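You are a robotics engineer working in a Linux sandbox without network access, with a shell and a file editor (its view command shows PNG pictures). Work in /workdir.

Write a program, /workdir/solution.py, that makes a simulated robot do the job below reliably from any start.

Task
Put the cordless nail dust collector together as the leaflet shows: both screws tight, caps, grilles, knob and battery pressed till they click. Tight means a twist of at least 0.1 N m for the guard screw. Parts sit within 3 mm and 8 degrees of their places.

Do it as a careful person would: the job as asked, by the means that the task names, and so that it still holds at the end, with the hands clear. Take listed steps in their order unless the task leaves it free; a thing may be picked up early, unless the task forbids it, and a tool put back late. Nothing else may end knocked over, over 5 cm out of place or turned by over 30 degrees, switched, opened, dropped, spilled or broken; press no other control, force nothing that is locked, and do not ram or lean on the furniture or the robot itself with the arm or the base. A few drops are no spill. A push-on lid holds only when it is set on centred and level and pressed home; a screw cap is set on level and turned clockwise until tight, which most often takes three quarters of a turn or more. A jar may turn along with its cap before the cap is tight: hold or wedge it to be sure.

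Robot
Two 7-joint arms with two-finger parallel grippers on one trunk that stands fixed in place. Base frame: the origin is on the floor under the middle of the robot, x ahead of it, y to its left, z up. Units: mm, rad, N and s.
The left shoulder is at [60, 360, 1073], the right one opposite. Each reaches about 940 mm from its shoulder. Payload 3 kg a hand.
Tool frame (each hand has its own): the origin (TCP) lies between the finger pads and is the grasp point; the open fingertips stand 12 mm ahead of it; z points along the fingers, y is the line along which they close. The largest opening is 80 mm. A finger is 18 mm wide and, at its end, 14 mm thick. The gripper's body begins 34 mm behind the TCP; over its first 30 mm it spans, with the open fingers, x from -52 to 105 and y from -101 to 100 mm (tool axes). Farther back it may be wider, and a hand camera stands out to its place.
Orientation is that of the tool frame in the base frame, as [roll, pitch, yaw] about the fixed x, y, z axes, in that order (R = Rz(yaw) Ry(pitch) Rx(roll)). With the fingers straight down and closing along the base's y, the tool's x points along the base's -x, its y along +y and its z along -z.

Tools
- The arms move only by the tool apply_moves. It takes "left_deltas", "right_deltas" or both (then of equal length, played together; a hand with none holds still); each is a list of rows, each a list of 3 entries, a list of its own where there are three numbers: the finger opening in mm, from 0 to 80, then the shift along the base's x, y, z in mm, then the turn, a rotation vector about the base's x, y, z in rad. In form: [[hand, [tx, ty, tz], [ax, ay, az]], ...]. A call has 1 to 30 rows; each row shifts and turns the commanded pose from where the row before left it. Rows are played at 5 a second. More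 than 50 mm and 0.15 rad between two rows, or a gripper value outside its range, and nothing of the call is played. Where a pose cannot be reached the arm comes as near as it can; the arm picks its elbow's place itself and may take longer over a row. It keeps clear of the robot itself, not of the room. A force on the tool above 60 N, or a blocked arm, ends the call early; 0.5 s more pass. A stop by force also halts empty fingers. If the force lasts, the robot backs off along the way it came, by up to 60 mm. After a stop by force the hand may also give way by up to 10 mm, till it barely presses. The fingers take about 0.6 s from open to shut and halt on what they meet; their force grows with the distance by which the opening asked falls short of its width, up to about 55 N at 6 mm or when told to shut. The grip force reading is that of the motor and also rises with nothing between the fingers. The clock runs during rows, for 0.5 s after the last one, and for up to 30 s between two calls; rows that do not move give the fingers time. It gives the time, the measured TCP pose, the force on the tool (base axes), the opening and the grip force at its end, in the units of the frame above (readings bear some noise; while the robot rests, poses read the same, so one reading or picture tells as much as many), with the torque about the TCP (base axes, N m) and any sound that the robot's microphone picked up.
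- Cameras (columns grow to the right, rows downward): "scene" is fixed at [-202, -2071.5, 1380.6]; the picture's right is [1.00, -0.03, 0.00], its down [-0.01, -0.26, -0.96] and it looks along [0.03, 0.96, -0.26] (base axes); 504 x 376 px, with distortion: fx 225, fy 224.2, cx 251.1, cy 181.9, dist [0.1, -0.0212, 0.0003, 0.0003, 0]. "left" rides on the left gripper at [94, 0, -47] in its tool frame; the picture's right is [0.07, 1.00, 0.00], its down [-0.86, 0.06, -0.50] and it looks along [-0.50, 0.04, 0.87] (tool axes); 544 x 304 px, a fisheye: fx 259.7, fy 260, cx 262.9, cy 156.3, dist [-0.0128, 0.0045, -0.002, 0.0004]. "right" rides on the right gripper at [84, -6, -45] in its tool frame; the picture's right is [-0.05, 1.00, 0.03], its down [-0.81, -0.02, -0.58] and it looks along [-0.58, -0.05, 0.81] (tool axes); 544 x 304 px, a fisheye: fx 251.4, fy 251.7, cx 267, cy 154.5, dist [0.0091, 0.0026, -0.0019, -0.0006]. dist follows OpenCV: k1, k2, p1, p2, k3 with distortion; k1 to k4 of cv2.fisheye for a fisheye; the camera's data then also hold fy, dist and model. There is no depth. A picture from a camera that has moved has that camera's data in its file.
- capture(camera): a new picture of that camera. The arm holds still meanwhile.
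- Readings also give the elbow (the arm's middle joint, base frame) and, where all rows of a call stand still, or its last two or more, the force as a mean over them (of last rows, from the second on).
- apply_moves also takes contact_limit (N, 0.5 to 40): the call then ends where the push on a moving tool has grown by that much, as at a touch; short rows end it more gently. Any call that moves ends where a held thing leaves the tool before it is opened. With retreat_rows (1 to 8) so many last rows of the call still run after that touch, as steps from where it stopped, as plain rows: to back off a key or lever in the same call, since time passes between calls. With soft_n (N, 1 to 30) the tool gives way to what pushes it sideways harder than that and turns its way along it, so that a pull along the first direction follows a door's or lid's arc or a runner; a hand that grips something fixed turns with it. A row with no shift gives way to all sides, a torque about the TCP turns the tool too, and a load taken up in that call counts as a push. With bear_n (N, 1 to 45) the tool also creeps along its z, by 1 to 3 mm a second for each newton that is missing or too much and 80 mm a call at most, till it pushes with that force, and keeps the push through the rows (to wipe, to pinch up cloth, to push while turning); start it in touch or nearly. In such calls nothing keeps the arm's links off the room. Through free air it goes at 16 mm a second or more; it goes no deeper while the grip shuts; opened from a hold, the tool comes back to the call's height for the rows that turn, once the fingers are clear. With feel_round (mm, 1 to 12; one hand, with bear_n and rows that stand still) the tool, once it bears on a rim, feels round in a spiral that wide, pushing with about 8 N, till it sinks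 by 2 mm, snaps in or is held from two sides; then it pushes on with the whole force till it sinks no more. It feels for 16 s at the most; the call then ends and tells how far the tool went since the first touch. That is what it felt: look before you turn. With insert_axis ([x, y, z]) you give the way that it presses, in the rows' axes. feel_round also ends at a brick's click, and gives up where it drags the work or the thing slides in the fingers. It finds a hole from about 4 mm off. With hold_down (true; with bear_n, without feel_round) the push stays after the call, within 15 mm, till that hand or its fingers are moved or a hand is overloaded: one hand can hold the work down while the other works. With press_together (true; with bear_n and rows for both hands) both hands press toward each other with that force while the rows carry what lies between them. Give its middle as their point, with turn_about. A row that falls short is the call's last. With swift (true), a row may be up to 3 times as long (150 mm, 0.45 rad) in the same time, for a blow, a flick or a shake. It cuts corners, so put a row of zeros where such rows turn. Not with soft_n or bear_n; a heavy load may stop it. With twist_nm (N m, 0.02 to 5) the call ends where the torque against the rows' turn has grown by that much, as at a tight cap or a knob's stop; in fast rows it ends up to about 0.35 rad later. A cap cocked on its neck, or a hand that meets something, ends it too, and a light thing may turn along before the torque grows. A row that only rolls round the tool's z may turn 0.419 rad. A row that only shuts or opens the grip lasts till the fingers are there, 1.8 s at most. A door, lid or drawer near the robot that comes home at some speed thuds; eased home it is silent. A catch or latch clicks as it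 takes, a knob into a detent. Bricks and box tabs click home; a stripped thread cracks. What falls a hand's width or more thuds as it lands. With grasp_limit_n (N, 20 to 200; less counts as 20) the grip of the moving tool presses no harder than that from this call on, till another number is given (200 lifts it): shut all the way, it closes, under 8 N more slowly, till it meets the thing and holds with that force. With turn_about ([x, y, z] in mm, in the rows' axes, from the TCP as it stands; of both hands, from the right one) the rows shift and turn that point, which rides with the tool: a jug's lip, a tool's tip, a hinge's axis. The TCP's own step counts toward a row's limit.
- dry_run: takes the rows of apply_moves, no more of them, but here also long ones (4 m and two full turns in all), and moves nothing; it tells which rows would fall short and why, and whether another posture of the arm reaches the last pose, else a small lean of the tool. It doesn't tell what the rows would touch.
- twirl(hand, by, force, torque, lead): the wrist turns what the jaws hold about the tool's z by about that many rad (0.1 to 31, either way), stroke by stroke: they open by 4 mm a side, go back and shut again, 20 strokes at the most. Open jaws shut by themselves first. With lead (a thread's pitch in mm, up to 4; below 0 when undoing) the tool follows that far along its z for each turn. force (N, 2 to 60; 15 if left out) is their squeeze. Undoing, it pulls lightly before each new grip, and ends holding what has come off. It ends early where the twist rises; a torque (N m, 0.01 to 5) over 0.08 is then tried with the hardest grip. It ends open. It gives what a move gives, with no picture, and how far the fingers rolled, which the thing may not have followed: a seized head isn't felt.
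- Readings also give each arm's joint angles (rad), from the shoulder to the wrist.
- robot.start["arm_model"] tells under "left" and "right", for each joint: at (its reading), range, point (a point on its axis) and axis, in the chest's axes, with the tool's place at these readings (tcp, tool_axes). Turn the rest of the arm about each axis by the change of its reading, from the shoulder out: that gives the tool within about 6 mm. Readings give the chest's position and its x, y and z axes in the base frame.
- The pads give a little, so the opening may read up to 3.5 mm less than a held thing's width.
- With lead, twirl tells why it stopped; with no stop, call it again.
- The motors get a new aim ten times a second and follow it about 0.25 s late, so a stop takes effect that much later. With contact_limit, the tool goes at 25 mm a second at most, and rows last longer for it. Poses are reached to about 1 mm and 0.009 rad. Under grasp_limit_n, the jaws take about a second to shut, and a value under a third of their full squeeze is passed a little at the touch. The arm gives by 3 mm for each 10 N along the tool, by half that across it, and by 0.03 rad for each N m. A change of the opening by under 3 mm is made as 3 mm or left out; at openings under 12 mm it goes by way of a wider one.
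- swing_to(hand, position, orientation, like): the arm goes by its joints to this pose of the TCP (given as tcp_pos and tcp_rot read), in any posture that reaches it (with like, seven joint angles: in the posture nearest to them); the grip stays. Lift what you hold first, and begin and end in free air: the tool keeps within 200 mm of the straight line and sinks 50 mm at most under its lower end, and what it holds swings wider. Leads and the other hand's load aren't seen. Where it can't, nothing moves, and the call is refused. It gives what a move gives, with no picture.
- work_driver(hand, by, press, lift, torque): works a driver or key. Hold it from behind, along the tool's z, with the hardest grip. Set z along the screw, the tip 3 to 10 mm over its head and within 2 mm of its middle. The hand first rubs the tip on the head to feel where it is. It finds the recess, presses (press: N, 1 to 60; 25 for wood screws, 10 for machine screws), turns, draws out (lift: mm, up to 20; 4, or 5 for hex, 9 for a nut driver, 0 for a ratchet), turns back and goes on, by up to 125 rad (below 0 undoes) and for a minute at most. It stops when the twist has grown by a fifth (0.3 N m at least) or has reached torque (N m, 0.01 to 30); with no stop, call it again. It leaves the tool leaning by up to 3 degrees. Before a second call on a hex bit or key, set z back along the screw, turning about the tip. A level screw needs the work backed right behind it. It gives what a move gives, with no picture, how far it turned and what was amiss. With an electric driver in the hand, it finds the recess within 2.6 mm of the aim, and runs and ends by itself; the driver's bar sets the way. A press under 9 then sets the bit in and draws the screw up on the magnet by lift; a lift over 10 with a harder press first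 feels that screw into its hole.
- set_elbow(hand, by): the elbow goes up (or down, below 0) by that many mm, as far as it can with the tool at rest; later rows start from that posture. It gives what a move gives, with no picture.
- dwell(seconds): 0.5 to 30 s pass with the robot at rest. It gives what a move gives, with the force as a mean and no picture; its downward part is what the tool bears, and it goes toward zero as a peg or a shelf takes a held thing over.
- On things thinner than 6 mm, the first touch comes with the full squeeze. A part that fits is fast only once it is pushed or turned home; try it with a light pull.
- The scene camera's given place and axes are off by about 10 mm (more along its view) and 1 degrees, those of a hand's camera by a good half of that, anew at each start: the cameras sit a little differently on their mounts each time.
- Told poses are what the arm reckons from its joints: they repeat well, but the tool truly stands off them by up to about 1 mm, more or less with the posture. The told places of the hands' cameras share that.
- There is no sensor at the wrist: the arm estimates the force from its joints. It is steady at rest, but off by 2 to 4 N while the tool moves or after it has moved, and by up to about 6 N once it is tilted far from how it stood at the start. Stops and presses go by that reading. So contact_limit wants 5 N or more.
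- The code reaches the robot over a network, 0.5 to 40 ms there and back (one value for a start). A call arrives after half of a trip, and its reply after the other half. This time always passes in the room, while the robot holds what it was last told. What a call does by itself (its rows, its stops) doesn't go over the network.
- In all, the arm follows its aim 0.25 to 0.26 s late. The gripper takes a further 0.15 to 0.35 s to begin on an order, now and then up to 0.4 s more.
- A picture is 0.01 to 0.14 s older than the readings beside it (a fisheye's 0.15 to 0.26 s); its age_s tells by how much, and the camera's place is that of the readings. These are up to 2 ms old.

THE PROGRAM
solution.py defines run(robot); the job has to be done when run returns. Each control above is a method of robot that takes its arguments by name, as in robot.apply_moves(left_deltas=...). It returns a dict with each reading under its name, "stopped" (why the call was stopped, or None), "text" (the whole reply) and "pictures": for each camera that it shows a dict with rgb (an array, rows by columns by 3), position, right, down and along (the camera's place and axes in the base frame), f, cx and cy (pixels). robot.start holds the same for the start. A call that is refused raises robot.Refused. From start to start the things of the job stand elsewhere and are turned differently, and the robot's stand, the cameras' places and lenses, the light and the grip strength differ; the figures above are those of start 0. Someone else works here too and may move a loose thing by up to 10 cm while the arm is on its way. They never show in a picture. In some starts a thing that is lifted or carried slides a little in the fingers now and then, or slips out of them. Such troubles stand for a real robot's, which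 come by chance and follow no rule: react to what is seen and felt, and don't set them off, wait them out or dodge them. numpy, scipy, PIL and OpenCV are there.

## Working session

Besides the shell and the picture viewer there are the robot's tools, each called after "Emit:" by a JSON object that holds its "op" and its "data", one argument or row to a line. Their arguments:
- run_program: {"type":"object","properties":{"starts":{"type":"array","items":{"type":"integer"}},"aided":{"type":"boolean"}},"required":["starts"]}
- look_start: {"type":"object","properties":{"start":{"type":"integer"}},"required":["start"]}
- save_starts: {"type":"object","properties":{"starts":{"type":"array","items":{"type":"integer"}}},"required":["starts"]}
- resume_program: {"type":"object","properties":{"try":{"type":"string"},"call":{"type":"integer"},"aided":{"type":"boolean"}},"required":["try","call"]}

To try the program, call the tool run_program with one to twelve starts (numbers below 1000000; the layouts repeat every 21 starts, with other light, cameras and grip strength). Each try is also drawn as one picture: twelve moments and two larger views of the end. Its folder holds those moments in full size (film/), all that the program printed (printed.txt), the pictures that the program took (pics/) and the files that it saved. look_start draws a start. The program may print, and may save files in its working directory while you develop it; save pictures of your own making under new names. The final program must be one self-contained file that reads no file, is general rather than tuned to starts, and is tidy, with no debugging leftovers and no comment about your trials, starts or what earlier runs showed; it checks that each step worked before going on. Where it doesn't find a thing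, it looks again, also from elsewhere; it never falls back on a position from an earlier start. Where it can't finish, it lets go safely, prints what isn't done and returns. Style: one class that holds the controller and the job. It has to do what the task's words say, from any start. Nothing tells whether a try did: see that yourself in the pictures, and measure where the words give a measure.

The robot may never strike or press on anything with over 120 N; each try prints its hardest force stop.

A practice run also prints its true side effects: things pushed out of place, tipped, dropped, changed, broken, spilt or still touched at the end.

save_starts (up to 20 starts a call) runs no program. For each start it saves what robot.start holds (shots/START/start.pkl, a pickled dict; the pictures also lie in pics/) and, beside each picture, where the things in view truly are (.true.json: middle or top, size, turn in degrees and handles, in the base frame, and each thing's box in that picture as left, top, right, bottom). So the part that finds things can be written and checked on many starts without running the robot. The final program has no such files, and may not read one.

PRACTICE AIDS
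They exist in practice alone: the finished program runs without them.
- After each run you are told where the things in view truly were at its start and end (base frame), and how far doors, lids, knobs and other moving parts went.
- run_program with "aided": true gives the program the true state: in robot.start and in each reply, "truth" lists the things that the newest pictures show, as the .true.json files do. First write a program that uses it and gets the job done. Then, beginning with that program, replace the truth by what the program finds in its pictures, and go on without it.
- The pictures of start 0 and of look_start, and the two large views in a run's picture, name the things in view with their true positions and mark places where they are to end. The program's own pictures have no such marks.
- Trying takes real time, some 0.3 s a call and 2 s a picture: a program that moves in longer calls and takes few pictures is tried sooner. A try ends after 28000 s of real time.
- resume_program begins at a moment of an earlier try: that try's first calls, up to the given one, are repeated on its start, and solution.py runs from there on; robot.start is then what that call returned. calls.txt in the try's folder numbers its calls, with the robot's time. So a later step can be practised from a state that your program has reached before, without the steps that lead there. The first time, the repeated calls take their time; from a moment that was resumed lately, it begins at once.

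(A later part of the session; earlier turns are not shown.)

```bash
cd /workdir && cat src/a_geometry.py src/b_vision.py
```

```text
"""Puts the cordless nail dust collector together.

Lengths are in mm, forces in N, and angles in degrees unless a name says otherwise.
A pose is a 4 x 4 matrix in the robot's base frame.
"""
import itertools
import re
from contextlib import suppress
from types import SimpleNamespace as Record

import cv2
import numpy as np
from scipy.optimize import least_squares
from scipy.spatial.distance import cdist
from scipy.spatial.transform import Rotation

X, Y, Z = np.eye(3)
BOTH = (1, -1)


# ---------------------------------------------------------------- poses

def shift(*xyz):
    pose = np.eye(4)
    pose[:3, 3] = xyz
    return pose


def twist(vector):
    """A pose from a shift and a rotation vector."""
    pose = shift(*vector[:3])
    pose[:3, :3] = cv2.Rodrigues(np.radians(np.asarray(vector[3:6], float)))[0]
    return pose


def turn(axis, angle):
    return twist(np.r_[0, 0, 0, axis * angle])


def rotation_of(pose):
    return Rotation.from_matrix(pose[:3, :3]).as_rotvec(degrees=True)


def untwist(pose):
    return np.r_[pose[:3, 3], rotation_of(pose)]


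def inverse(pose):
    return np.linalg.inv(pose)


def carry(pose, points):
    return np.asarray(points) @ pose[:3, :3].T + pose[:3, 3]


def length(vectors):
    return np.linalg.norm(vectors, axis=-1)


def unit(vectors):
    return vectors / (length(vectors)[..., None] + 1e-9)


def dot(a, b):
    return (a * b).sum(-1)


def angle_between(a, b):
    return np.degrees(np.arccos(np.clip(dot(unit(a), unit(b)), -1, 1)))


def lattice(*axes):
    return np.array(list(itertools.product(*axes)), float)


def spread(half, step):
    """Values from -half to half, zero among them."""
    return np.arange(-int(half / step), int(half / step) + 1) * step


# ---------------------------------------------------------------- shapes
# A shape is a list of convex pieces. Each piece holds samples of its edges:
# place, direction, the normals of the two faces that meet there, and the edge's rounding.

SLABS = unit(np.array([(np.cos(a), np.sin(a), 0) for a in np.arange(6) * np.pi / 6]
                      + [(0, 0, 1), (1, 0, 1), (-1, 0, 1), (0, 1, 1), (0, -1, 1)]))


def piece(edges, solid=True):
    edges = np.array(edges, float)
    place, first, second, rounding = edges[:, :3], edges[:, 6:9], edges[:, 9:12], edges[:, 12:]
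    hull = np.vstack([place + rounding * n for n in (first, second, unit(first + second))])
    reach = hull @ SLABS.T
    return Record(edges=edges, solid=solid, hull=np.unique(hull.round(2), axis=0),
                  low=reach.min(0) + .5, high=reach.max(0) - .5)


def along(low, high):
    count = int(np.clip(np.sqrt(high - low) * 1.7, 3, 28))
    return low + (high - low) * (np.arange(count) + .5) / count


def box(x, y, half_x, half_y, bottom, top, rounding=0.):
    """A block; without height it is the outline of an opening in a top face."""
    ends = np.array([[x - half_x, y - half_y, bottom], [x + half_x, y + half_y, top]]) + [[rounding], [-rounding]]
    axes, edges = np.eye(3), []
    for run, a, b in ((0, 1, 2), (1, 0, 2), (2, 0, 1)):
        for i, j in itertools.product((0, 1), (0, 1)):
            if top > bottom or (run < 2 and j):
                second = axes[b] * (2 * j - 1)
                first = axes[a] * (2 * i - 1) if top > bottom else second
                corner = axes[a] * ends[i, a] + axes[b] * ends[j, b]
                edges += [np.r_[corner + axes[run] * s, axes[run], first, second, rounding] for s in along(*ends[:, run])]
    return piece(edges, top > bottom)


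def rim(x, y, z, radius, facing, rounding=0., wall=True):
    count = 4 * int(2 + 1.2 * np.sqrt(radius))
    spokes = [turn(Z, 360 * i / count)[:3, 0] for i in range(count)]
    return [np.r_[(x, y, z - facing * rounding) + spoke * (radius - rounding), np.cross(Z, spoke),
                  spoke if wall else Z * facing, Z * facing, rounding] for spoke in spokes]


def cylinder(x, y, radius, bottom, top, rounding=0., widening=0.):
    flanks = [np.r_[x, y, z, Z * side, np.zeros(6), radius + widening * (z - bottom) / (top - bottom)]
              for side in BOTH for z in along(bottom + rounding, top - rounding)]
    return piece(rim(x, y, bottom, radius, -1, rounding) + rim(x, y, top, radius + widening, 1, rounding) + flanks)


def hole(x, y, z, radius, facing=1):
    return piece(rim(x, y, z, radius, facing, wall=False), solid=False)


def altered(record, **changes):
    return Record(**{**vars(record), **changes})


def filling(*sizes):
    """A block that hides what is behind it and shows no edges of its own."""
    return altered(box(*sizes), edges=np.zeros((0, 13)))


def shape(*pieces, shiny=False):
    solids = [p for p in pieces if p.solid]
    hull = np.vstack([p.hull for p in solids])
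    middle = (hull.min(0) + hull.max(0)) / 2
    pieces = solids + [p for p in pieces if not p.solid]
    return Record(shiny=shiny, edges=np.vstack([p.edges for p in pieces]), pieces=pieces, solids=solids, hull=hull,
                  owner=np.repeat(np.arange(len(pieces)), [len(p.edges) for p in pieces]),
                  middle=middle, radius=length(hull - middle).max(),
                  low=np.array([p.low for p in solids]), high=np.array([p.high for p in solids]))


def joined(members):
    """One shape from several, each shifted to its place."""
    return shape(*[altered(p, edges=p.edges + np.r_[place, np.zeros(10)], hull=p.hull + place,
                           low=p.low + SLABS @ place, high=p.high + SLABS @ place)
                   for form, place in members for p in form.pieces])


def hidden(form, pose, eye, points):
    """For each point and each solid piece of the shape: whether the piece hides the point from the eye."""
    back = inverse(pose)
    start = carry(back, eye) @ SLABS.T
    run = (carry(back, points) @ SLABS.T - start)[:, None] + 1e-9
    near, far = (form.low - start) / run, (form.high - start) / run
    enter, leave = np.minimum(near, far).max(-1), np.maximum(near, far).min(-1)
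    return (enter < leave) & (enter < 1) & (leave > 0)


def fingers(opening):
    return shape(*[box(0, s * (opening / 2 + 7.3), 9.3, 8, -12, 12.7) for s in BOTH],
                 *[box(0, s * (opening / 2 + 14), 12, 15, -60, -6) for s in BOTH])


def pad(side):
    """The edges of an open finger's pad that its own camera sees."""
    return piece([np.r_[8.5, side * y, z, Y, X, X, 0] for y in np.arange(41.5, 49) for z in (-7.2, 9.8)]
                 + [np.r_[8.5, side * 49.5, z, Z, X, X, 0] for z in np.arange(-5.5, 9.5, 1.5)]
                 + [np.r_[-8.5, side * 40, z, Z, X, X, 0] for z in (-6, -4.5, -3, 5.5, 7, 8.5)])


SHAPES = {
    'pads': shape(*map(pad, BOTH)),
    'housing': shape(altered(box(0, 0, 88, 125, -42, 0), solid=False), filling(0, 0, 88, 125, -42, -30),
                     filling(-60, 0, 28, 125, -42, 0), filling(65, 0, 23, 125, -42, 0),
                     *[filling(0, 101.5 * s, 88, 23.5, -42, 0) for s in BOTH],
                     box(5, 0, 37, 78, 0, 0), box(69, -40, 10.55, 30.55, 0, 0),
                     *[cylinder(5, 41 * s, 3, -30, -6) for s in BOTH],
                     *[hole(5, 94 * s, 0, 3.25) for s in BOTH], *[hole(-66, 55 * s, 0, 4.5) for s in BOTH],
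                     *[cylinder(5 + 30 * s, -94 * s, 3, 0, 7) for s in BOTH], cylinder(69, 70, 3, 0, 11)),
    'board': shape(box(-5, 0, 165, 440, -54, -42), box(-45, -205, 12, 40, -42, -26), box(-110, 310, 14, 75, -42, -31),
                   *[hole(-45, -205 + 22 * s, -26, 3.5) for s in BOTH],
                   *[hole(-110, 310 + 55 * s, -31, 4.7) for s in BOTH]),
    'blocks': shape(box(-45, -205, 12, 40, -42, -26), box(-110, 310, 14, 75, -42, -31)),
    'leaflet': shape(box(160, 0, 160, 210, -6, 0)),
    'fan': shape(cylinder(0, 0, 33, 0, 8), cylinder(0, 0, 9, 8, 18), hole(0, 0, 18, 3.3)),
    'cap': shape(cylinder(0, 0, 8.35, 0, 10, .7), hole(0, 0, 0, 3.2, -1)),
    'guard': shape(box(0, 0, 43, 106, 0, 4), box(0, 0, 18, 4, 4, 24, 1),
                   *[box(0, 41 * s, 38.5, 28.5, 4, 10) for s in BOTH],
                   *[hole(x * s, -94 * s, 4, 3.4) for s in BOTH for x in (0, 30)]),
    'screw': shape(cylinder(0, 0, 1.7, 0, 2.5), cylinder(0, 0, 2.7, 2.5, 11), cylinder(0, 0, 5.2, 11, 15, .3),
                   hole(0, 0, 15, 3), shiny=True),
    'filter': shape(box(0, 0, 35, 25, 0, 20)),
    'grille': shape(box(0, 0, 38, 28, 0, 11), *[box(x, 0, 2.75, 21.5, 11, 11) for x in spread(28, 9.2)]),
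    'battery': shape(box(0, 0, 10, 30, 0, 46)),
    'knob': shape(cylinder(0, 0, 13, 0, 16, 1.3), hole(0, 0, 0, 3.2, -1)),
    'rest': shape(box(0, 0, 17, 85, 11, 33, 6), *[cylinder(0, 55 * s, 4, 0, 11) for s in BOTH]),
    'driver': shape(cylinder(0, 0, .8, 0, 4, 0, 1.5), cylinder(0, 0, 2.3, 4, 13.5), cylinder(0, 0, 2.6, 13.5, 98),
                    cylinder(0, 0, 13.4, 98, 126, 6), cylinder(0, 0, 12.8, 120, 146, 0, 2.9),
                    cylinder(0, 0, 15.6, 142, 186, 2.1, 1.2), cylinder(0, 0, 17, 170, 204, 16)),
}


# ---------------------------------------------------------------- pictures

def blur(image, sigma):
    return cv2.GaussianBlur(np.asarray(image, np.float32), (0, 0), sigma)


def disc(radius):
    return cv2.getStructuringElement(cv2.MORPH_ELLIPSE, (2 * radius + 1,) * 2)


def layers(image):
    """The picture, how its edges run at each pixel, and how much each pixel glints."""
    smooth = blur(16 * np.sqrt(image + 8), .6)
    across, down = (cv2.Scharr(smooth, -1, *order) / 32 for order in ((1, 0), (0, 1)))
    xx, yy, xy = dot(across, across), dot(down, down), dot(across, down)
    peaks = cv2.morphologyEx(blur(np.log(image.mean(-1) + 8), .5), cv2.MORPH_TOPHAT, disc(3))
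    return dict(image=image, grain=np.dstack([xx - yy, 2 * xy]) / (xx + yy + 16)[..., None], glint=peaks / (peaks + .15))


def told_pose(picture):
    pose = shift(*picture['position'])
    pose[:3, :3] = Rotation.from_matrix(np.array([picture[k] for k in ('right', 'down', 'along')]).T).as_matrix()
    return pose


def make_view(picture, hand, opening):
    """A picture with its lens, its camera's pose, and the fingers that stand before the camera."""
    told = shift(*hand.offset) @ told_pose(picture)
    tool = told @ inverse(hand.mount)
    return Record(**layers(np.asarray(picture['rgb'], np.float32)), told=told, camera=told @ hand.correction,
                  tool=tool, screens=[(fingers(opening), tool)],
                  focus=np.array([picture['f'], picture['fy']]), centre=np.array([picture['cx'], picture['cy']]),
                  distortion=np.r_[picture['dist'][::-1], 1])


def project(view, points, camera=None):
    local = carry(inverse(view.camera if camera is None else camera), points)
    off_axis = np.hypot(local[..., 0], local[..., 1]) + 1e-9
    angle = np.arctan2(off_axis, local[..., 2])
    radius = angle * np.polyval(view.distortion, np.minimum(angle, 1.2) ** 2)
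    return view.centre + view.focus * local[..., :2] * (radius / off_axis)[..., None]


def sample(image, pixels, smoothness=cv2.INTER_LINEAR):
    pixels = np.asarray(pixels, np.float32)
    grid = pixels.reshape(len(pixels), -1, 2)
    values = cv2.remap(image, grid, None, smoothness, borderMode=cv2.BORDER_REPLICATE)
    return values.reshape(pixels.shape[:-1] + image.shape[2:])


def in_picture(view, pixels):
    size = np.array(view.image.shape[1::-1])
    return (pixels > 3).all(-1) & (pixels < size - 4).all(-1) & (length(pixels - view.centre) < .47 * size[0])


def in_sight(view, points, screens=()):
    seen = in_picture(view, project(view, points))
    for form, pose in (*view.screens, *screens):
        seen[seen] = ~hidden(form, pose, view.camera[:3, 3], points[seen]).any(-1)
    return seen


def cover(view, things, border=0):
    """The pixels that the things fill, with a border in pixels."""
    mask = np.zeros(view.image.shape[:2], np.uint8)
    for form, pose in things:
        for solid in form.solids:
            corners = np.clip(project(view, carry(pose, solid.hull)), -2000, 2000)
            cv2.fillConvexPoly(mask, cv2.convexHull(corners.round().astype(np.int32)), 1)
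    return cv2.dilate(mask, disc(border))


def outline(view, form, pose, screens=()):
    """The shape's visible edge samples: places in its own frame, and their normals in the picture."""
    edges = form.edges
    place, run, first, second, rounding = edges[:, :3], edges[:, 3:6], edges[:, 6:9], edges[:, 9:12], edges[:, 12]
    to_eye = carry(inverse(pose), view.camera[:3, 3]) - place
    square = to_eye - run * dot(to_eye, run)[:, None]
    facing = np.sort([dot(unit(to_eye), first), dot(unit(to_eye), second)], axis=0)
    flank, crease = length(first) == 0, facing[0] > 0
    side = unit(np.cross(run, to_eye))
    side[dot(side, first + second) < 0] *= -1
    grazing = unit(side + unit(square) * (rounding / (length(square) + 1e-9))[:, None])
    place = place + rounding[:, None] * np.where(crease[:, None], unit(first + second), grazing)
    seen = np.where(flank, length(square) > rounding + .1 * length(to_eye), facing[1] > .08)
    seen &= ~(crease & (rounding > 2))
    others = form.owner[seen, None] != np.arange(len(form.solids))
    seen[seen] = ~(hidden(form, pose, view.camera[:3, 3], carry(pose, place[seen])) & others).any(-1)
    seen[seen] = in_sight(view, carry(pose, place[seen]), screens)
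    place, run = place[seen], run[seen]
    heading = unit(project(view, carry(pose, place + .1 * run)) - project(view, carry(pose, place)))
    return place, heading[:, ::-1] * (-1, 1)


def nearest_edges(view, pixels, normals, reach):
    """For each sample, how far along its normal the picture has an edge, and how clear that edge is."""
    steps = spread(reach + 1, .5)
    line = pixels[:, None] + normals[:, None] * steps[:, None]
    sideways = normals[:, None, ::-1] * (-.7, .7)
    profile = sum(sample(view.image, line + k * sideways, cv2.INTER_CUBIC) for k in (-1, 0, 1)) / 3
    slope = length(profile[:, 2:] - profile[:, :-2])
    before, here, after, steps = slope[:, :-2], slope[:, 1:-1], slope[:, 2:], steps[2:-2]
    merit = np.sqrt(here) * (here >= before) * (here >= after) * np.exp(-.7 * (steps / reach) ** 2)
    best = np.arange(len(pixels)), merit.argmax(1)
    offset = steps[best[1]] + .25 * (before - after)[best] / ((before - 2 * here + after)[best] - 1e-6)
    contrast = here[best] * 8 / np.sqrt(np.abs(profile.mean((1, 2))) + 8)
    found = merit[best] > 0
    return offset * found, np.clip((contrast - 2.5) / 8, 0, 1) * found


def match_edges(views, form, pose, reach, screens=()):
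    matches = []
    for view in views:
        place, normals = outline(view, form, pose, screens)
        if len(place):
            pixels = project(view, carry(pose, place))
            offset, weight = nearest_edges(view, pixels, normals, reach)
            matches.append(Record(view=view, place=place, normals=normals, offset=offset, weight=weight,
                                  pixels=pixels + normals * offset[:, None]))
    return matches


def misfit(match, pose, camera=None):
    return dot(project(match.view, carry(pose, match.place), camera) - match.pixels, match.normals) * match.weight


def agreement(view, pixels, normals):
    """From -1 to 1: how well the picture's edges at the pixels run as the normals ask."""
    doubled = np.stack([normals[:, 0] ** 2 - normals[:, 1] ** 2, 2 * normals[:, 0] * normals[:, 1]], -1)
    return dot(sample(view.grain, pixels), doubled)


def merits(view, form, pose, shifts, screens):
    """How well the picture suits the shape at each shift of the pose. Shiny metal also shows by its glints."""
    place, normals = outline(view, form, pose, screens)
    if not len(place):
        return np.zeros(len(shifts))
    points = carry(pose, place)
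    pixels = project(view, points)
    slopes = np.stack([project(view, points + axis) - pixels for axis in np.eye(3)])
    merit = (agreement(view, pixels + np.tensordot(shifts, slopes, 1), normals) - .2).sum(1)
    if form.shiny:
        inside = np.argwhere(cover(view, [(form, pose)]))[::2, ::-1]
        merit += 225 * sample(view.glint, inside + (shifts @ slopes.mean(1))[:, None]).mean(1)
    return merit


def sweep(views, form, poses, shifts, keep, screens=()):
    """Tries every pose at every shift and gives the few that suit the pictures best."""
    ranking = []
    for pose in poses:
        merit = sum(merits(view, form, pose, shifts, screens) for view in views)
        ranking.append((merit.max(), shift(*shifts[merit.argmax()]) @ pose))
    return [pose for _, pose in sorted(ranking, key=lambda entry: -entry[0])[:keep]]


def fit_edges(views, form, posed, change, freedom, reaches, screens):
    for reach in reaches:
        matches = match_edges(views, form, posed(change), reach, screens)

        def errors(values):
            return np.concatenate([np.zeros(0)] + [misfit(m, posed(values)) for m in matches])

        for _ in range(3):
            error = errors(change)
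            slopes = np.stack([(errors(change + step) - error) / .01 for step in np.eye(6) * .01], 1)
            trust, prior = 1 / (.35 + (2.5 * error / reach) ** 2), 1 / freedom ** 2
            change = change - np.linalg.solve(slopes.T * trust @ slopes + np.diag(prior),
                                              slopes.T * trust @ error + prior * change)
    support = extent = 0
    for m in match_edges(views, form, posed(change), 2, screens):
        room = 1 / np.exp(-cdist(m.pixels, m.pixels, 'sqeuclidean') / 3).sum(1)
        support += room @ (np.exp(-m.offset ** 2 / 1.5) * np.sqrt(m.weight) * (agreement(m.view, m.pixels, m.normals) > .25))
        extent += room.sum()
    return Record(pose=posed(change), extent=extent, share=support / (extent + 3), evidence=support - .3 * extent)


def fit_glints(views, form, posed, change, freedom, screens):
    moves = lattice(*[spread(f, .4) if f > .9 else [0] for f in freedom[:3]], [0], [0], [0])
    shifts = moves[:, :3] @ [(posed(step) - posed(0 * step))[:3, 3] for step in np.eye(6)[:3]]
    fits = []
    for turned in lattice([0], [0], [0], *[spread(1.5 * f, 4) for f in freedom[3:]]) + change:
        merit = sum(merits(view, form, posed(turned), shifts, screens) for view in views) - 2 * length((turned + moves) / freedom) ** 2
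        fits.append((merit.max(), posed(turned + moves[merit.argmax()])))
    merit, pose = max(fits, key=lambda fit: fit[0])
    counts = [len(outline(view, form, pose, screens)[0]) for view in views]
    return Record(pose=pose, extent=sum(counts), share=merit / 100 / max(np.count_nonzero(counts), 1), evidence=merit)


def refine(views, form, pose, freedom, reaches=(4, 2.5, 1.5), screens=(), axes=np.eye(4), expected=None):
    """Fits the shape to the pictures.

    freedom says how far the pose is likely to stand off the expected one, along and about the axes.
    The result holds the pose, the extent of its visible edges, the share of them that the pictures
    bear out, and the evidence for it.
    """
    expected, freedom = pose if expected is None else expected, np.array(freedom, float)
    pivot = axes.copy()
    pivot[:3, 3] = carry(expected, form.middle)
    rest = inverse(pivot) @ expected
    change = untwist(inverse(pivot) @ pose @ inverse(rest))

    def posed(values):
        return pivot @ twist(values) @ rest

    if form.shiny:
        return fit_glints(views, form, posed, change, freedom, screens)
    return fit_edges(views, form, posed, change, freedom, reaches, screens)


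def best_fit(views, form, poses, freedom, **options):
    return max((refine(views, form, pose, freedom, **options) for pose in poses), key=lambda fit: fit.evidence)


def calibrate(views, housing, level=None):
    """The housing's pose, and the error of the camera's told pose, from pictures of one open hand.

    The housing, seen from several sides, gives the camera's turn; the finger pads give its place.
    level is the height of the housing's top, where it has been felt.
    """
    form, pads, values = SHAPES['housing'], SHAPES['pads'], np.zeros(10)
    bare = [altered(v, screens=[], camera=inverse(v.tool) @ v.told) for v in views]
    mount, guess, on_pads = bare[0].camera, housing, []

    def unpack(v):
        return guess @ twist(np.r_[v[6:9], 0, 0, v[9]]), twist(v[:6])

    def errors(v):
        pose, fix = unpack(v)
        return np.concatenate([misfit(m, pose, m.view.told @ fix) for m in on_housing]
                              + [misfit(m, np.eye(4), mount @ fix) for m in on_pads]
                              + [v * .01, np.full(3000, pose[2, 3] - level if level else 0) * .3])

    on_housing = []
    for view in views:
        poses = sweep([view], form, [housing @ turn(Z, a) for a in spread(2, 1)],
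                      lattice(spread(30, 1.5), spread(30, 1.5), spread(18, 6)), 2)
        alone = best_fit([view], form, poses, (20, 20, 20, 3, 3, 3), reaches=(6, 4, 2.5, 1.5))
        on_housing += match_edges([view], form, alone.pose, 1.5) if alone.share > .4 else []
    for step, reach in enumerate((3, 2, 1.5, 1.5, 1.5)):
        values = least_squares(errors, values, loss='cauchy' if step else 'soft_l1', f_scale=reach / 3).x
        housing, correction = unpack(values)
        for view, own in zip(views, bare):
            view.camera, own.camera = view.told @ correction, mount @ correction
        on_housing = match_edges(views, form, housing, reach)
        if step == 1:
            poses = sweep(bare, pads, [np.eye(4)], lattice(*[spread(5, .7)] * 3), 1)
            seen = best_fit(bare, pads, poses, (9, 9, 9, .01, .01, .01))
            on_pads = match_edges(bare, pads, seen.pose, 1.5) if seen.share > .35 else []
    return housing, correction
```

```bash
cd /workdir && cat src/c_finding.py
```

```text
# ---------------------------------------------------------------- the parts
# Heights are measured from the housing's top. A part's own frame stands at its foot, turned as when assembled.

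BOARD, TABLE = -42., -54.
UPRIGHT, ON_SIDE, UPSIDE_DOWN = (turn(Y, a) for a in (0, 90, 180))


def kind_of_part(name, seats, entry, breadth, tint=None, attitudes=(UPRIGHT,), turned=False, clicks=False):
    """entry: how far above its seat the part begins to fit. tint: its hue and saturation. turned: it is round."""
    form = SHAPES[name]
    return Record(name=name, form=form, seats=[shift(*seat) for seat in seats], entry=entry, breadth=breadth, tint=tint,
                  attitudes=attitudes, turned=turned, clicks=clicks, small=form.radius < 20, height=form.hull[:, 2].max(),
                  spins=np.array([turn(Z, a) for a in range(0, 360, 10 if turned else 180)]))


ANY_WAY_UP = (UPRIGHT, ON_SIDE, UPSIDE_DOWN)
FAN = kind_of_part('fan', [(5, -41, -30), (5, 41, -30)], 24, 60, (-150, .45), turned=True)
CAP = kind_of_part('cap', [(5, -41, -11.5), (5, 41, -11.5)], 5.5, 17, (-2, .8), ANY_WAY_UP, turned=True, clicks=True)
GUARD = kind_of_part('guard', [(5, 0, 0)], 7, 86)
SCREW = kind_of_part('screw', [(5, 94, 0), (5, -94, 0)], 4, 11, None, [turn(Y, 74)], turned=True)
FILTER = kind_of_part('filter', [(5, 41, 4), (5, -41, 4)], 6, 50, (41, .22))
GRILLE = kind_of_part('grille', [(5, 41, 17), (5, -41, 17)], 7, 50, clicks=True)
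BATTERY = kind_of_part('battery', [(69, -40, -24)], 24, 40, (135, .25), (UPRIGHT, ON_SIDE), clicks=True)
KNOB = kind_of_part('knob', [(69, 70, 1.7)], 9.5, 26, None, ANY_WAY_UP, turned=True, clicks=True)
REST = kind_of_part('rest', [(-66, 0, -11)], 11, 34, (-15, .25), [turn(Y, a) for a in (0, 37, -37, 90, -90)])
DRIVER = kind_of_part('driver', [], 0, 26, (28, .6), [ON_SIDE], turned=True)


# ---------------------------------------------------------------- finding the parts

PLAN_CELL = 1.5
PLAN = lattice(spread(270, PLAN_CELL) + 40, spread(600, PLAN_CELL), [BOARD + 4]).reshape(361, 801, 3)


def find_housing(view, level):
    """The housing in a picture from high above."""
    poses = [shift(x, y, level) @ turn(Z, yaw) for x in (690, 770) for y in spread(200, 80) + view.camera[1, 3]
             for yaw in spread(14, 2)]
    poses = sweep([view], SHAPES['housing'], poses, lattice(spread(40, 3), spread(40, 3), [0]), 4)
    return best_fit([view], SHAPES['housing'], poses, (20, 20, 20, .5, .5, 5), reaches=(6, 4, 2.5, 1.5))


def find_leaflet(views, housing):
    """The leaflet's pose. It leans back behind the board."""
    screens = [(SHAPES['housing'], housing)]
    poses = [housing @ shift(200, y, -50) @ turn(Z, yaw) @ turn(Y, -55) for y in spread(140, 70) for yaw in spread(16, 2)]
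    poses = sweep(views, SHAPES['leaflet'], poses, lattice(spread(36, 2), spread(36, 3), [0]), 6, screens)
    return best_fit(views, SHAPES['leaflet'], poses, (10, 10, 1, .1, 1, 3), screens=screens).pose


def levelled(pose):
    return shift(*pose[:3, 3]) @ turn(Z, np.degrees(np.arctan2(pose[1, 0], pose[0, 0])))


def colours(view, board, things):
    """The view's colours as logarithms, measured against the board's grey."""
    if not hasattr(view, 'colour'):
        points = carry(board, lattice(spread(150, 8), spread(430, 8), [BOARD]))
        pixels, colour = project(view, points), np.log(blur(view.image, .7) + 8)
        bare = in_sight(view, points) & (sample(cover(view, things, 2), pixels) == 0)
        view.colour = colour - np.median(sample(colour, pixels)[bare] if bare.sum() > 20 else colour.reshape(-1, 3), 0)
    return view.colour


def likeness(kind, colour):
    """From 0 to 1: how much the colours are that of the kind of part."""
    chroma = colour @ np.exp(2j * np.pi * np.arange(3) / 3).astype(np.complex64)
    if kind.tint is None:
        return np.clip(2 - np.abs(chroma) / .15, 0, 1) * (np.clip(-colour.mean(-1), 0, 1) if kind is GUARD else 1)
    chroma = chroma * np.exp(-1j * np.radians(kind.tint[0])) / kind.tint[1]
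    return np.clip(chroma.real - 1.3 * np.abs(chroma.imag), 0, 1) * np.clip(3.2 - chroma.real, 0, 1)


def cue(kind, colour, free):
    """A map that peaks where a part of the kind may lie, from colours laid out on the board's plane."""
    size, light, match = kind.breadth / PLAN_CELL, colour.mean(-1), likeness(kind, colour) * free
    if kind.tint or kind is GUARD:
        return blur(match, .3 * size) - cv2.blur(match, (int(2.5 * size),) * 2)
    across, down = np.gradient(light)
    grain = (across + 1j * down) ** 2 * match
    if kind is KNOB:
        grain /= np.abs(grain) + 4e-4
        offsets = lattice(spread(13, 1), spread(13, 1)).reshape(27, 27, 2) @ (1, 1j)
        ring = np.exp(2j * np.angle(offsets) - (np.abs(offsets) - size / 2) ** 2 / 2) / (8 * size)
        roundness = cv2.filter2D(grain.real, -1, ring.real) + cv2.filter2D(grain.imag, -1, ring.imag)
        return blur(cv2.dilate(np.maximum(roundness, 0) ** 2, disc(2)), 1.5) * match
    striped = np.hypot(blur(grain.real, .3 * size), blur(grain.imag, .3 * size))
    if kind is GRILLE:
        return 4 * np.sqrt(striped)
    speckled = np.sqrt(np.maximum(blur(np.abs(grain), .3 * size) - 1.1 * striped, 0))
    return 6 * np.sqrt(speckled * blur(cv2.morphologyEx(light, cv2.MORPH_TOPHAT, disc(4)) * free, .3 * size))


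def likely_spots(kind, views, board, things, front, count):
    """The most promising places for a part of the kind, apart from the things known and behind the table's front."""
    total, weights = np.zeros((2,) + PLAN.shape[:2])
    points = carry(board, PLAN)
    things = [(form, pose) for form, pose in things if kind.small or form is not SHAPES['blocks']]
    for view in views:
        pixels, ray = project(view, points), view.camera[:3, 3] - points
        free = in_picture(view, pixels) & (sample(cover(view, [*things, *view.screens], 2), pixels) == 0)
        weight = (ray[..., 2] * 9e4 / length(ray) ** 3) ** 2 * blur(free, .15 * min(kind.breadth, 30)) ** 6
        total += weight * cue(kind, sample(colours(view, board, things), pixels), free)
        weights += weight
    merit = total / (weights + .05) * (PLAN[..., 0] > front)
    spots, least = [], max(.08, .25 * merit.max())
    while len(spots) < count and merit.max() > least:
        peak, cut = np.unravel_index(merit.argmax(), merit.shape), .45 * merit.max()
        around = length(points - points[peak]) < 1.6 * kind.form.radius
        labels = cv2.connectedComponents((around & (merit > cut)).astype(np.uint8))[1]
        blob = labels == labels[peak]
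        spots.append(np.average(points[blob], 0, merit[blob] - cut * (kind.form.radius < 60)))
        merit[blob | (length(points - spots[-1]) < min(1.2 * kind.form.radius + 4, 2 * kind.breadth))] = 0
    return spots


def best_views(views, point, count, things=()):
    seeing = [v for v in views if in_sight(v, point + lattice(*[spread(6, 6)] * 3), things).mean() > .3]
    return sorted(seeing, key=lambda v: length(v.camera[:3, 3] - point))[:count]


def nearby(things, point, distance):
    return [(form, pose) for form, pose in things if length(carry(pose, form.hull) - point).min() < distance]


def purity(kind, views, pose):
    """From 0 to 1: how well the colours inside the part's outline suit its kind."""
    values = np.concatenate([likeness(kind, v.colour[cover(v, [(kind.form, pose)]) > 0]) for v in views])
    return values.sum() / (len(values) + 5)


def resting(form, pose, spot, level):
    """The pose moved so that the shape's middle is over the spot and its lowest point at the level."""
    return shift(*(spot - carry(pose, form.middle))[:2], level - carry(pose, form.hull)[:, 2].min()) @ pose


def grounds(kind, board, spot):
    """The levels and slopes on which a part may rest at the spot: the board, the table, or the step between."""
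    local = carry(inverse(board), spot) + 5 * X
    beyond = np.abs(local[:2]) - (165, 440)
    edge = np.cross(Z, board[:3, beyond.argmax()]) * np.sign(local[beyond.argmax()])
    options = [(BOARD, 0, beyond.max() < 20), (TABLE, 0, beyond.max() > -5),
               (TABLE, 17, not kind.small and -15 < beyond.max() < kind.form.radius)]
    return [(board[2, 3] + level, turn(edge, slope)) for level, slope, possible in options if possible]


def play_of(kind):
    """How far a resting part's pose may stand off a first guess."""
    return (4, 4, .7, .5, .5, 10) if kind.small else (4, 4, 3, 5, 5, 6)


def examine(kind, views, board, things, spot):
    """The best fit of a part of the kind at the spot, over all the ways in which it can lie."""
    form, views = kind.form, best_views(views, spot + 12 * Z * (not kind.small), 5, things)
    for view in views:
        colours(view, board, things)
    things, fits = nearby(things, spot, form.radius + 60), []
    span = spread(9 if kind.small else 20, .6 + .018 * form.radius)
    for attitude, (level, slope) in itertools.product(kind.attitudes if views else [], grounds(kind, board, spot)):
        yaws = np.arange(0, 360 if kind.turned else 180, min(15, 300 / form.radius))
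        poses = [resting(form, slope @ turn(Z, yaw) @ attitude, spot, level)
                 for yaw in ([0] if kind.turned and abs(attitude[2, 2]) > .99 else yaws)]
        if form.radius > 60:
            poses = sorted(poses, key=lambda pose: -purity(kind, views[:2], pose))[:16]
        poses = sweep(views[:3], form, poses, lattice(span, span, [0]), 2, things)
        fits.append(best_fit(views, form, poses, play_of(kind), screens=things))
    fits = [fit for fit in fits if purity(kind, views[:3], fit.pose) > (.12 if kind is DRIVER else .3)]
    return max(fits, key=lambda fit: fit.evidence, default=Record(pose=shift(*spot), share=0, evidence=-np.inf))


def settled(kind, pose, board):
    """The pose set exactly on the board or the table, if it nearly rests there."""
    ups = np.array([(attitude @ spin)[2, :3] for attitude in kind.attitudes for spin in kind.spins]) @ pose[:3, :3].T
    up = ups[ups[:, 2].argmax()]
    upright = turn(unit(np.cross(up, Z)), angle_between(up, Z)) @ pose
    for level in (BOARD, TABLE):
        exact = resting(kind.form, upright, carry(pose, kind.form.middle), board[2, 3] + level)
        if length(carry(exact, kind.form.hull) - carry(pose, kind.form.hull)).max() < 3.5 + kind.form.radius / 80:
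            return exact
    return pose


def label_up(views, pose, things):
    """The battery's pose, turned end for end if its lettering is not at the top."""
    lettering = 0
    for view, face in itertools.product(views, BOTH):
        ends = [carry(pose, lattice([10 * face], spread(22, .5), 23 + end * np.arange(9, 19, .5))) for end in BOTH]
        ray = view.camera[:3, 3] - pose[:3, 3]
        facing = face * unit(ray) @ pose[:3, 0]
        if facing > .3 and all(in_sight(view, end[::37], things).all() for end in ends):
            top, bottom = (sample(view.image, project(view, end))[:, 0].std() for end in ends)
            lettering += facing * (top - bottom)
    return pose if lettering >= 0 else pose @ shift(0, 0, 46) @ turn(X, 180)
```

```bash
cd /workdir && cat src/d_planning.py
```

```text
# ---------------------------------------------------------------- where a hand can go

SIDE = {'left': 1, 'right': -1}
DOWN = turn(Y, 180)
REACH, FINGERTIP = 12, 12.5
SPARE = 8
CAMERA = np.array([88, 0, -45])
MAP_CORNER, MAP_SIZE = np.array([200, -900]), np.array([1100, 1700])


def sheet(x_from, x_to, half_y, z, step=10):
    return lattice(np.linspace(x_from, x_to, int((x_to - x_from) / step) + 2),
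                   np.linspace(-half_y, half_y, int(2 * half_y / step) + 2), [z])


BODY = np.vstack([sheet(-19, 19, 104, -33.5), lattice((-30, 30), spread(100, 14), [-100]),
                  sheet(-52, -24, 17, -44), sheet(-53, -52, 17, -77), sheet(76, 103, 22, -42), sheet(110, 111, 22, -62),
                  lattice((-34, 34), (-88, -60, 60, 88), [-125]),
                  [turn(Z, a)[:3, 0] * 47 - Z * z for a in range(0, 360, 30) for z in (104, 135, 170, 220, 280)]])
FINGER = np.vstack([lattice(spread(9, 3), np.linspace(0, 14.5 + SPARE / 2, 7), [FINGERTIP])]
                   + [lattice(spread(9.5, 4.75), (0, back / 2, back), [z])
                      for z, back in ((5, 20), (-3, 22), (-12, 26), (-24, 30))])


def finger_points(widths):
    """Points of both fingers, over their way from a little open to shut on the widths."""
    one = FINGER + np.multiply.outer(widths, Y / 2)[..., None, :]
    return np.concatenate([one, one * (1, -1, 1)], -2)


def carry_each(poses, points):
    return points @ poses[:, :3, :3].transpose(0, 2, 1) + poses[:, None, :3, 3]


def make_terrain(things, table):
    """The height of the things over each square mm of the table, as it is and widened by several margins."""
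    heights = np.full(MAP_SIZE, table, np.float32)
    for form, pose in things:
        back = inverse(pose)
        rise = SLABS @ back[:3, 2] + 1e-9
        for solid in form.solids:
            cells = np.clip(carry(pose, solid.hull)[:, :2] - MAP_CORNER, 0, MAP_SIZE - 2).astype(int)
            window = tuple(slice(a, b + 2) for a, b in zip(cells.min(0), cells.max(0)))
            start = ((np.moveaxis(np.mgrid[window], 0, -1) + MAP_CORNER) @ back[:3, :2].T + back[:3, 3]) @ SLABS.T
            near, far = (solid.low - .5 - start) / rise, (solid.high + .5 - start) / rise
            bottom, top = np.minimum(near, far).max(-1), np.maximum(near, far).min(-1)
            heights[window] = np.maximum(heights[window], np.where(bottom < top, top, 0))
    return {margin: cv2.dilate(heights, disc(margin)) for margin in (0, 2, 4, 6, 9, 15)}


def headroom(terrain, margin, points):
    """How far the points are above whatever stands within the margin of them."""
    cells = np.clip(points[..., :2] - MAP_CORNER + .5, 0, MAP_SIZE - 1).astype(int)
    return points[..., 2] - terrain[margin][cells[..., 0], cells[..., 1]]


def strain(terrain, shoulder, tools):
    """How awkward the arm's easiest posture is at each pose of the tool; infinite where it has none."""
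    roll = np.arange(-195, 106, 7.5)
    sine, cosine = np.sin(np.radians(roll))[:, None], np.cos(np.radians(roll))[:, None]
    x, y, z, place = (tools[:, None, :3, column] for column in range(4))
    outward = -cosine * x - np.sign(shoulder[1]) * sine * y
    wrist = place - 207 * z - 88 * outward
    span, line = length(wrist - shoulder), unit(wrist - shoulder)
    crook = np.arccos(np.clip((392.8 ** 2 + span ** 2 - 326.6 ** 2) / (2 * 392.8 * span), -1, 1)) + .2116
    ahead, aside = dot(line, z), dot(line, outward)
    opening = np.cos(crook) / np.hypot(ahead, aside)
    room = headroom(terrain, 15, wrist[..., None, :] + lattice((-25, 25), (-25, 25), [0])).min(-1)
    costs = []
    for branch in BOTH:
        bend = np.arctan2(aside, ahead) + branch * np.arccos(np.minimum(opening, 1))
        forearm = np.cos(bend)[..., None] * z + np.sin(bend)[..., None] * outward
        elbow = line * np.cos(crook)[..., None] - forearm
        swivel = angle_between(elbow, Z - line * line[..., 2:])
        winding = angle_between(np.cross(z, outward), np.cross(line, elbow))
        cost = ((swivel / 70) ** 2 + (winding / 150) ** 2 + ((roll + 45) / 170) ** 4
                + (np.maximum(span - 665, 0) / 28) ** 2 + 4 * np.maximum(.3 - bend, 0))
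        possible = (opening < 1) & (span < 711) & (swivel < 75) & (winding < 145) & (bend > -.3) & (room > 65)
        costs.append(np.where(possible, cost, np.inf).min(1))
    return np.minimum(*costs)


def crowding(terrain, tools, widths):
    """How close the hand comes to things at each pose of the tool; infinite where it would touch."""
    body, tips = carry_each(tools, BODY), carry_each(tools, finger_points(widths))
    cost = np.zeros(len(tools))
    for penalty, beside_tips, beside_body, below_body in ((np.inf, 2, 6, 1.5), (2.5, 4, 9, 3.5), (.6, 6, 15, 10)):
        cost[headroom(terrain, beside_body, body).min(1) < below_body] += penalty
        cost[headroom(terrain, beside_tips, tips).min(1) < -3] += penalty
    return cost


def appraise(terrain, shoulders, tools, widths, floors=0):
    """For each arm, the cost of each pose of the tool. The fingertips must stay above the floors."""
    costs = np.full((len(shoulders), len(tools)), np.inf)
    lowest = tools[:, 2, 3] - dot(np.abs(tools[:, 2, :3]), np.stack(np.broadcast_arrays(9, widths / 2 + 14, FINGERTIP), -1))
    candidates = np.flatnonzero((tools[:, 2, 2] < -.24) & (np.abs(tools[:, 2, 1]) < .5) & (lowest > floors - .4))
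    for batch in np.array_split(candidates, len(candidates) // 1000 + 1):
        cost = crowding(terrain, tools[batch], widths[batch]) + 1.5 * (1 + tools[batch, 2, 2]) + 2 * np.abs(tools[batch, 2, 1])
        batch, cost = batch[np.isfinite(cost)], cost[np.isfinite(cost)]
        for arm, shoulder in enumerate(shoulders):
            costs[arm, batch] = cost + strain(terrain, shoulder, tools[batch])
    return costs


def lean_and_yaw(tool):
    """Splits the tool's turn into a lean from straight down and a yaw."""
    lean = unit(np.cross(-Z, tool[:3, 2])) * angle_between(-Z, tool[:3, 2])
    return lean, rotation_of(twist(np.r_[0, 0, 0, -lean]) @ tool @ DOWN)[2]


def route(shoulder, start, goal):
    """Poses from start to goal, along which the wrist turns the way that its range allows."""
    ends = []
    for tool in (start, goal):
        lean, yaw = lean_and_yaw(tool)
        away = tool[:3, 3] - shoulder
        middle = np.degrees(np.arctan2(away[1], away[0])) - 45 * np.sign(shoulder[1])
        ends.append(np.r_[tool[:3, 3], lean, (yaw - middle + 180) % 360 - 180 + middle])
    count = int(max(length((ends[1] - ends[0])[:3]) / 42, length((ends[1] - ends[0])[3:]) / 7)) + 1
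    return np.array([twist(values) @ turn(Z, values[6]) @ DOWN for values in np.linspace(*ends, 4 * count + 1)])


def flight(terrain, shoulder, start, goal, points, floor):
    """Poses that take the points, which ride on the tool, up, over the floor and all things, and down to the goal."""
    tools = route(shoulder, start, goal)
    bow = np.sin(np.linspace(0, np.pi, len(tools)))[:, None] * unit(shoulder[:2] - tools[:, :2, 3])
    for inward in (0, 25, 50, 90, -50, 0):
        way = tools.copy()
        way[:, :2, 3] += inward * bow
        swept = carry_each(way, points)
        room = np.minimum(headroom(terrain, 15, swept) - 14, swept[..., 2] - floor).min(1)
        way[:, 2, 3] = np.maximum(way[:, 2, 3], (way[:, 2, 3] - room).max())
        if np.isfinite(strain(terrain, shoulder, way[4:-1:4])).all():
            break
    return [way[0]] * int(way[0, 2, 3] > start[2, 3]) + [*way[::4], way[-1], goal]


def steps(start, goal, stride=48., swing=8.4):
    """Evenly spaced poses after start up to goal."""
    change = np.r_[goal[:3, 3] - start[:3, 3], rotation_of(goal @ inverse(start))]
    count = int(max(length(change[:3]) / stride, length(change[3:]) / swing)) + 1
    return [shift(*start[:3, 3]) @ twist(change * k / count) @ shift(*-start[:3, 3]) @ start for k in range(1, count + 1)]


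def within_reach(terrain, shoulder, tool):
    """The tool's pose, drawn toward the shoulder until the arm gets there with ease."""
    inward = unit((shoulder - tool[:3, 3]) * (1, 1, 0))
    tools = np.array([shift(*inward * distance) @ tool for distance in range(0, 250, 10)])
    return tools[(strain(terrain, shoulder, tools) + np.arange(len(tools))).argmin()]


def cheapest(costs, choices):
    arm, best = np.unravel_index(costs.argmin(), costs.shape)
    return Record(cost=costs.min(), arm=arm, choice=choices[best])


def viewpoints(terrain, shoulders, target, radius, floor, ridge):
    """An arm, and two poses of its tool side by side from which its camera has a clear, close look at the target.

    Where the direction of a ridge is given, they stand well to either side of it.
    """
    options = lattice((0, 15, 30), range(0, 360, 20), (0, 15), (.42, .75), np.array([95, 110, 130, 160]) + .8 * radius)
    tools = np.array([shift(*target) @ turn(Y, -lean) @ turn(Z, yaw) @ turn(Y, pitch) @ DOWN
                      @ shift(*distance * (slant * X - Z) - CAMERA) for lean, yaw, pitch, slant, distance in options])
    pairs = [tools @ shift(0, (27 + .3 * radius + 50 * length(ridge)) * side, 0) for side in BOTH]
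    sight = carry_each(tools, CAMERA[None])[:, 0] - target
    costs = np.tile(.035 * length(sight) + (angle_between(sight, Z) / 25) ** 2 + 6 * (tools[:, :3, 1] @ ridge) ** 2,
                    (len(shoulders), 1))
    for poses in pairs:
        swept = carry_each(poses, np.vstack([BODY, finger_points(80)]))
        rays = target + (carry_each(poses, CAMERA[None]) - target) * np.linspace(.3, 1, 12)[:, None]
        clear = (headroom(terrain, 15, swept).min(1) > 14) & (swept[..., 2].min(1) > floor)
        costs += np.where(clear, 0, np.inf) + sum(2 * (headroom(terrain, m, rays).min(1) < 0) for m in (0, 9, 15))
        costs += [strain(terrain, shoulder, poses) / 3 for shoulder in shoulders]
    return cheapest(costs, np.stack(pairs, 1))


def pressing(terrain, shoulders, point, aims):
    """An arm, and a pose of its tool that sets the shut fingertips on the point."""
    options = lattice((0, 8, 16, 26), range(0, 360, 15))
    tools = np.array([shift(*point) @ turn(Z, yaw) @ turn(Y, side * lean) @ shift(-8.5 * side * (lean > 0), 0, REACH) @ DOWN
                      for side in BOTH for lean, yaw in options])
    effort = [length(tools[:, :3, 3] - aim[:3, 3]) / 300 + angle_between(tools[:, :3, 0], aim[:3, 0]) / 120 for aim in aims]
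    return cheapest(appraise(terrain, shoulders, tools, np.zeros(len(tools))) + effort + np.tile(options[:, 0], 2) / 8, tools)


def pushing(terrain, shoulder, board, block, way):
    """A pose of the tool that sets the shut fingers beside a block of the board, to push it that way along x."""
    low, high = block.hull.min(0), block.hull.max(0)
    options = lattice((5, 8, 11), spread((high - low)[1] / 2 - 6, 6), range(0, 360, 90))
    sideways = options[:, 2] % 180 > 0
    tools = np.array([board @ shift((low if way > 0 else high)[0] - way * (gap + 9.5 + 11 * thick), (low + high)[1] / 2 + y,
                                    BOARD + FINGERTIP + 2.5) @ turn(Z, yaw) @ DOWN for (gap, y, yaw), thick in zip(options, sideways)])
    return cheapest(appraise(terrain, [shoulder], tools, np.zeros(len(tools))) + np.abs(options) @ (.1, .02, 0) + sideways, tools)


def onlooking(terrain, shoulder, target, busy):
    """Two poses from which a hand watches the target from different sides while the other hand is busy above it."""
    tools = np.array([shift(*target) @ turn(Z, yaw) @ shift(-85, 0, 110) @ turn(Y, -38) @ DOWN for yaw in range(0, 360, 10)])
    points = np.vstack([BODY, finger_points(80)[::5]])
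    gaps = np.array([cdist(swept, carry(busy, points)).min() for swept in carry_each(tools, points)])
    costs = appraise(terrain, [shoulder], tools, np.full(len(tools), 80))[0] + np.where(gaps > 45, 100 / gaps, np.inf)
    costs += angle_between(tools[:, :2, 2], (target - shoulder)[:2] - 400 * np.sign(shoulder[1]) * Y[:2]) ** 2 / 2000
    pairs = np.array([(first, (first + apart) % 36) for first in range(36) for apart in (7, 5, 3)])
    return cheapest((costs[pairs].sum(1) + np.tile((0, 1, 5), 36))[None], tools[pairs])


# ---------------------------------------------------------------- how to hold and move a part

def grip(tool, width, cost, seats=True):
    """A way to hold a part, with the camera on either side. seats: it is exact enough to seat the part."""
    return [Record(tool=tool @ DOWN @ turn(Z, a), width=width, cost=cost, seats=seats) for a in (0, 180)]


def leaning_grips(width, floor, leans, frame=np.eye(4), cost=0.):
    """Grips across the part's axis, leaning toward x, with the fingers' low corner at the floor."""
    corners = np.interp(leans, (0, 15, 30, 45, 70), (9, 7, 5, 4.5, -1))
    return [g for lean, corner in zip(leans, corners) for g in
            grip(frame @ shift(corner, 0, floor) @ turn(Y, lean) @ shift(-9, 0, FINGERTIP), width, cost + min(lean, 30) / 25)]


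def tumbling_grips(width, height, floor):
    leans = (0, 10, 20, 32, 44, 56, 68)
    return (leaning_grips(width, floor, leans) + leaning_grips(width, floor, leans, shift(0, 0, height) @ UPSIDE_DOWN)
            + grip(shift(FINGERTIP - 6, 0, height / 2) @ ON_SIDE, width, 1.5))


GRIPS = {
    'fan': leaning_grips(18, 9, (0, 10, 20, 32)),
    'cap': tumbling_grips(17, 10, 1.3),
    'guard': leaning_grips(8, 11, (0, 10, 20, 32, 42)),
    'screw': leaning_grips(11, 11.2, [0]) + grip(shift(-4.6, 0, 8.8) @ turn(Y, 74) @ shift(-9, 0, FINGERTIP), 11, 1) + [
        g for yaw in range(0, 360, 30) for lean in (0, 15, 30) for g in
        grip(turn(Y, -74) @ shift(10, 0, -2) @ turn(Z, yaw) @ shift(9 - lean / 6, 0, 0) @ turn(Y, lean)
             @ shift(-9, 0, FINGERTIP), 11 + 5 * abs(np.sin(np.radians(yaw))),
             2 + lean / 15 + 3 * abs(np.sin(np.radians(yaw))), False)],
    'filter': leaning_grips(70, 9.5, (0, 10, 20, 32, 42), turn(Z, 90)) + leaning_grips(50, 6, (0, 10, 20, 32, 42)),
    'grille': leaning_grips(56, 4.5, (0, 10, 20, 32, 42)) + leaning_grips(76, 3, (0, 10, 20, 32, 42), turn(Z, 90), 4),
    'battery': leaning_grips(60, 30, (0, 10, 20, 32, 45, 58, 70, 76)) + grip(shift(7, 0, 23) @ ON_SIDE, 60, 0, False)
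    + grip(shift(7, 0, 23) @ ON_SIDE @ turn(Z, 90), 46, 0, False) + leaning_grips(20, 30, (0, 15, 30), turn(Z, 90)),
    'knob': tumbling_grips(26, 16, 4),
    'rest': [g for roll in (0, 12, 24, 37, 90) for y in (0, 20, -20) for lean in (0, 15, -15) for g in
             grip(shift(0, y, 22) @ turn(Y, roll) @ turn(X, lean) @ shift(0, 0, 5) @ turn(Z, 90),
                  22 * np.cos(np.radians(roll)) + 10 * np.sin(np.radians(roll)) + 12,
                  (abs(y) + abs(lean)) / 15, roll < 15)],
    'driver': [g for lean in (50, 56, 62) for z in (166, 172) for g in
               grip(shift(0, 0, z) @ turn(Y, -lean) @ shift(0, 0, 3), 33, (lean - 50) / 8)[:1]],
}
TOPPLING = {'cap': (0, 10, -10, 20, -20), 'knob': (0, 10, -10, 20, -20), 'battery': (0, 7, -7), 'rest': (0, 20, -20)}
RELAY_COST = 4


def free_spots(terrain, board, count=12):
    """The middles of the widest bare patches of the board, except behind the housing."""
    points = carry(board, lattice(np.arange(-174, 166, 2), spread(444, 2), [BOARD])).reshape(170, -1, 3)
    room = cv2.distanceTransform((np.abs(headroom(terrain, 0, points)) < 2.5).astype(np.uint8), cv2.DIST_L2, 5) * 2
    room[130:, 130:-130] = 0
    spots = []
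    while len(spots) < count and room.max() > 24:
        spots.append(points[np.unravel_index(room.argmax(), room.shape)])
        room[length(points - spots[-1]) < 85] = 0
    return spots


def stop(pose, landings=None, cost=0., seat=False):
    """A pose that a part can rest in, and the poses from which it settles there when let go."""
    return Record(pose=pose, landings=landings or [pose], cost=cost, seat=seat)


def relays(kind, terrain, board):
    """The stops on the bare board where the part can be set down and taken anew."""
    stops, level = [], board[2, 3] + BOARD
    rim_points = kind.form.hull[::len(kind.form.hull) // 150 + 1]
    for spot, attitude in itertools.product(free_spots(terrain, board, 18), kind.attitudes[:1 if kind is SCREW else 3]):
        for yaw in range(0, 360 if kind.turned or attitude is ON_SIDE else 180, 30 if kind.form.radius < 60 else 15):
            pose = resting(kind.form, board @ turn(Z, yaw) @ attitude, spot, level)
            footprint = carry(pose, rim_points) * (1, 1, 0) + level * Z
            if headroom(terrain, 9, footprint).min() > -2.5 and headroom(terrain, 0, footprint).max() < 2.5:
                tilts = TOPPLING.get(kind.name, [0])[:1 if kind is REST and attitude[2, 2] > .99 else None]
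                stops.append(stop(pose, [resting(kind.form, pose @ turn(Y, a), spot, level) for a in tilts],
                                  RELAY_COST + (headroom(terrain, 15, footprint).min() < -2.5)))
    return stops


def holds(kind, terrain, shoulders, groups, spins):
    """For each group of a part's poses, each arm and each grip: the least cost, and the pose that has it."""
    grips = GRIPS[kind.name]
    poses = np.array([pose @ spin for group in groups for pose in group for spin in spins])
    floors = np.repeat([carry(pose, kind.form.hull)[:, 2].min() for group in groups for pose in group], len(spins) * len(grips))
    tilts = np.repeat([angle_between(pose[:3, 2], group[0][:3, 2]) for group in groups for pose in group], len(spins))
    tools = (poses[:, None] @ np.array([g.tool for g in grips])).reshape(-1, 4, 4)
    costs = appraise(terrain, shoulders, tools, np.tile([g.width for g in grips], len(poses)), floors)
    costs = costs.reshape(len(shoulders), len(poses), -1) + tilts[:, None] / 12
    ends = np.cumsum([0] + [len(group) * len(spins) for group in groups])
    return (np.array([costs[:, a:b].min(1) for a, b in zip(ends, ends[1:])]),
            np.array([poses[a + costs[:, a:b].argmin(1)] for a, b in zip(ends, ends[1:])]))


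def next_hop(kind, terrain, shoulders, start, goal, stops, doubts, aside=False):
    """The first pick and place on the cheapest way from start to goal, by way of any of the stops.

    doubts adds a cost for each arm and grip at the start. With aside, the hop must end on a stop.
    """
    grips, places = GRIPS[kind.name], [goal] + sorted(stops, key=lambda s: not s.seat)
    costs, poses = {}, {}
    for action, groups in (('take', [[s.pose] for s in places]), ('put', [s.landings for s in places])):
        seats = sum(s.seat for s in places)
        found = [holds(kind, terrain, shoulders, some, spins) for some, spins in
                 ((groups[:seats], kind.spins), (groups[seats:], kind.spins[::len(kind.spins) // 2])) if some]
        costs[action], poses[action] = (np.concatenate(column) for column in zip(*found))
    costs['put'] += [[[s.cost + (g.cost if g.seats or not s.seat else np.inf) for g in grips]] for s in places]
    remaining = np.r_[0, np.full(len(stops), 50. if aside else np.inf)]
    for _ in range(3):
        onward = (costs['put'] + remaining[:, None, None]).min(0)
        remaining = np.minimum(remaining, (costs['take'] + onward).min((1, 2)))
    remaining[0] = np.inf if aside else 0
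    first, spun = holds(kind, terrain, shoulders, [[start]], kind.spins)
    total = first + doubts + costs['put'] + remaining[:, None, None]
    place, arm, way = np.unravel_index(total.argmin(), total.shape)
    return Record(cost=total.min(), arm=arm, way=way, grip=grips[way], start=spun[0, arm, way],
                  end=poses['put'][place, arm, way], stop=places[place])


def driver_stroke(terrain, shoulder, head, held):
    """The poses of the screwdriver, its tip on a screw's head, along the easiest third of a clockwise turn."""
    poses = head @ DRIVER.spins[::-1]
    tools = poses @ inverse(held)
    costs = appraise(terrain, [shoulder], tools, np.full(36, 33))[0]
    costs += (angle_between(tools[:, :2, 2], (head[:3, 3] - shoulder)[:2]) / 60) ** 2
    strokes = (np.arange(36)[:, None] + np.arange(13)) % 36
    return cheapest(costs[strokes].mean(1)[None], poses[strokes])
```

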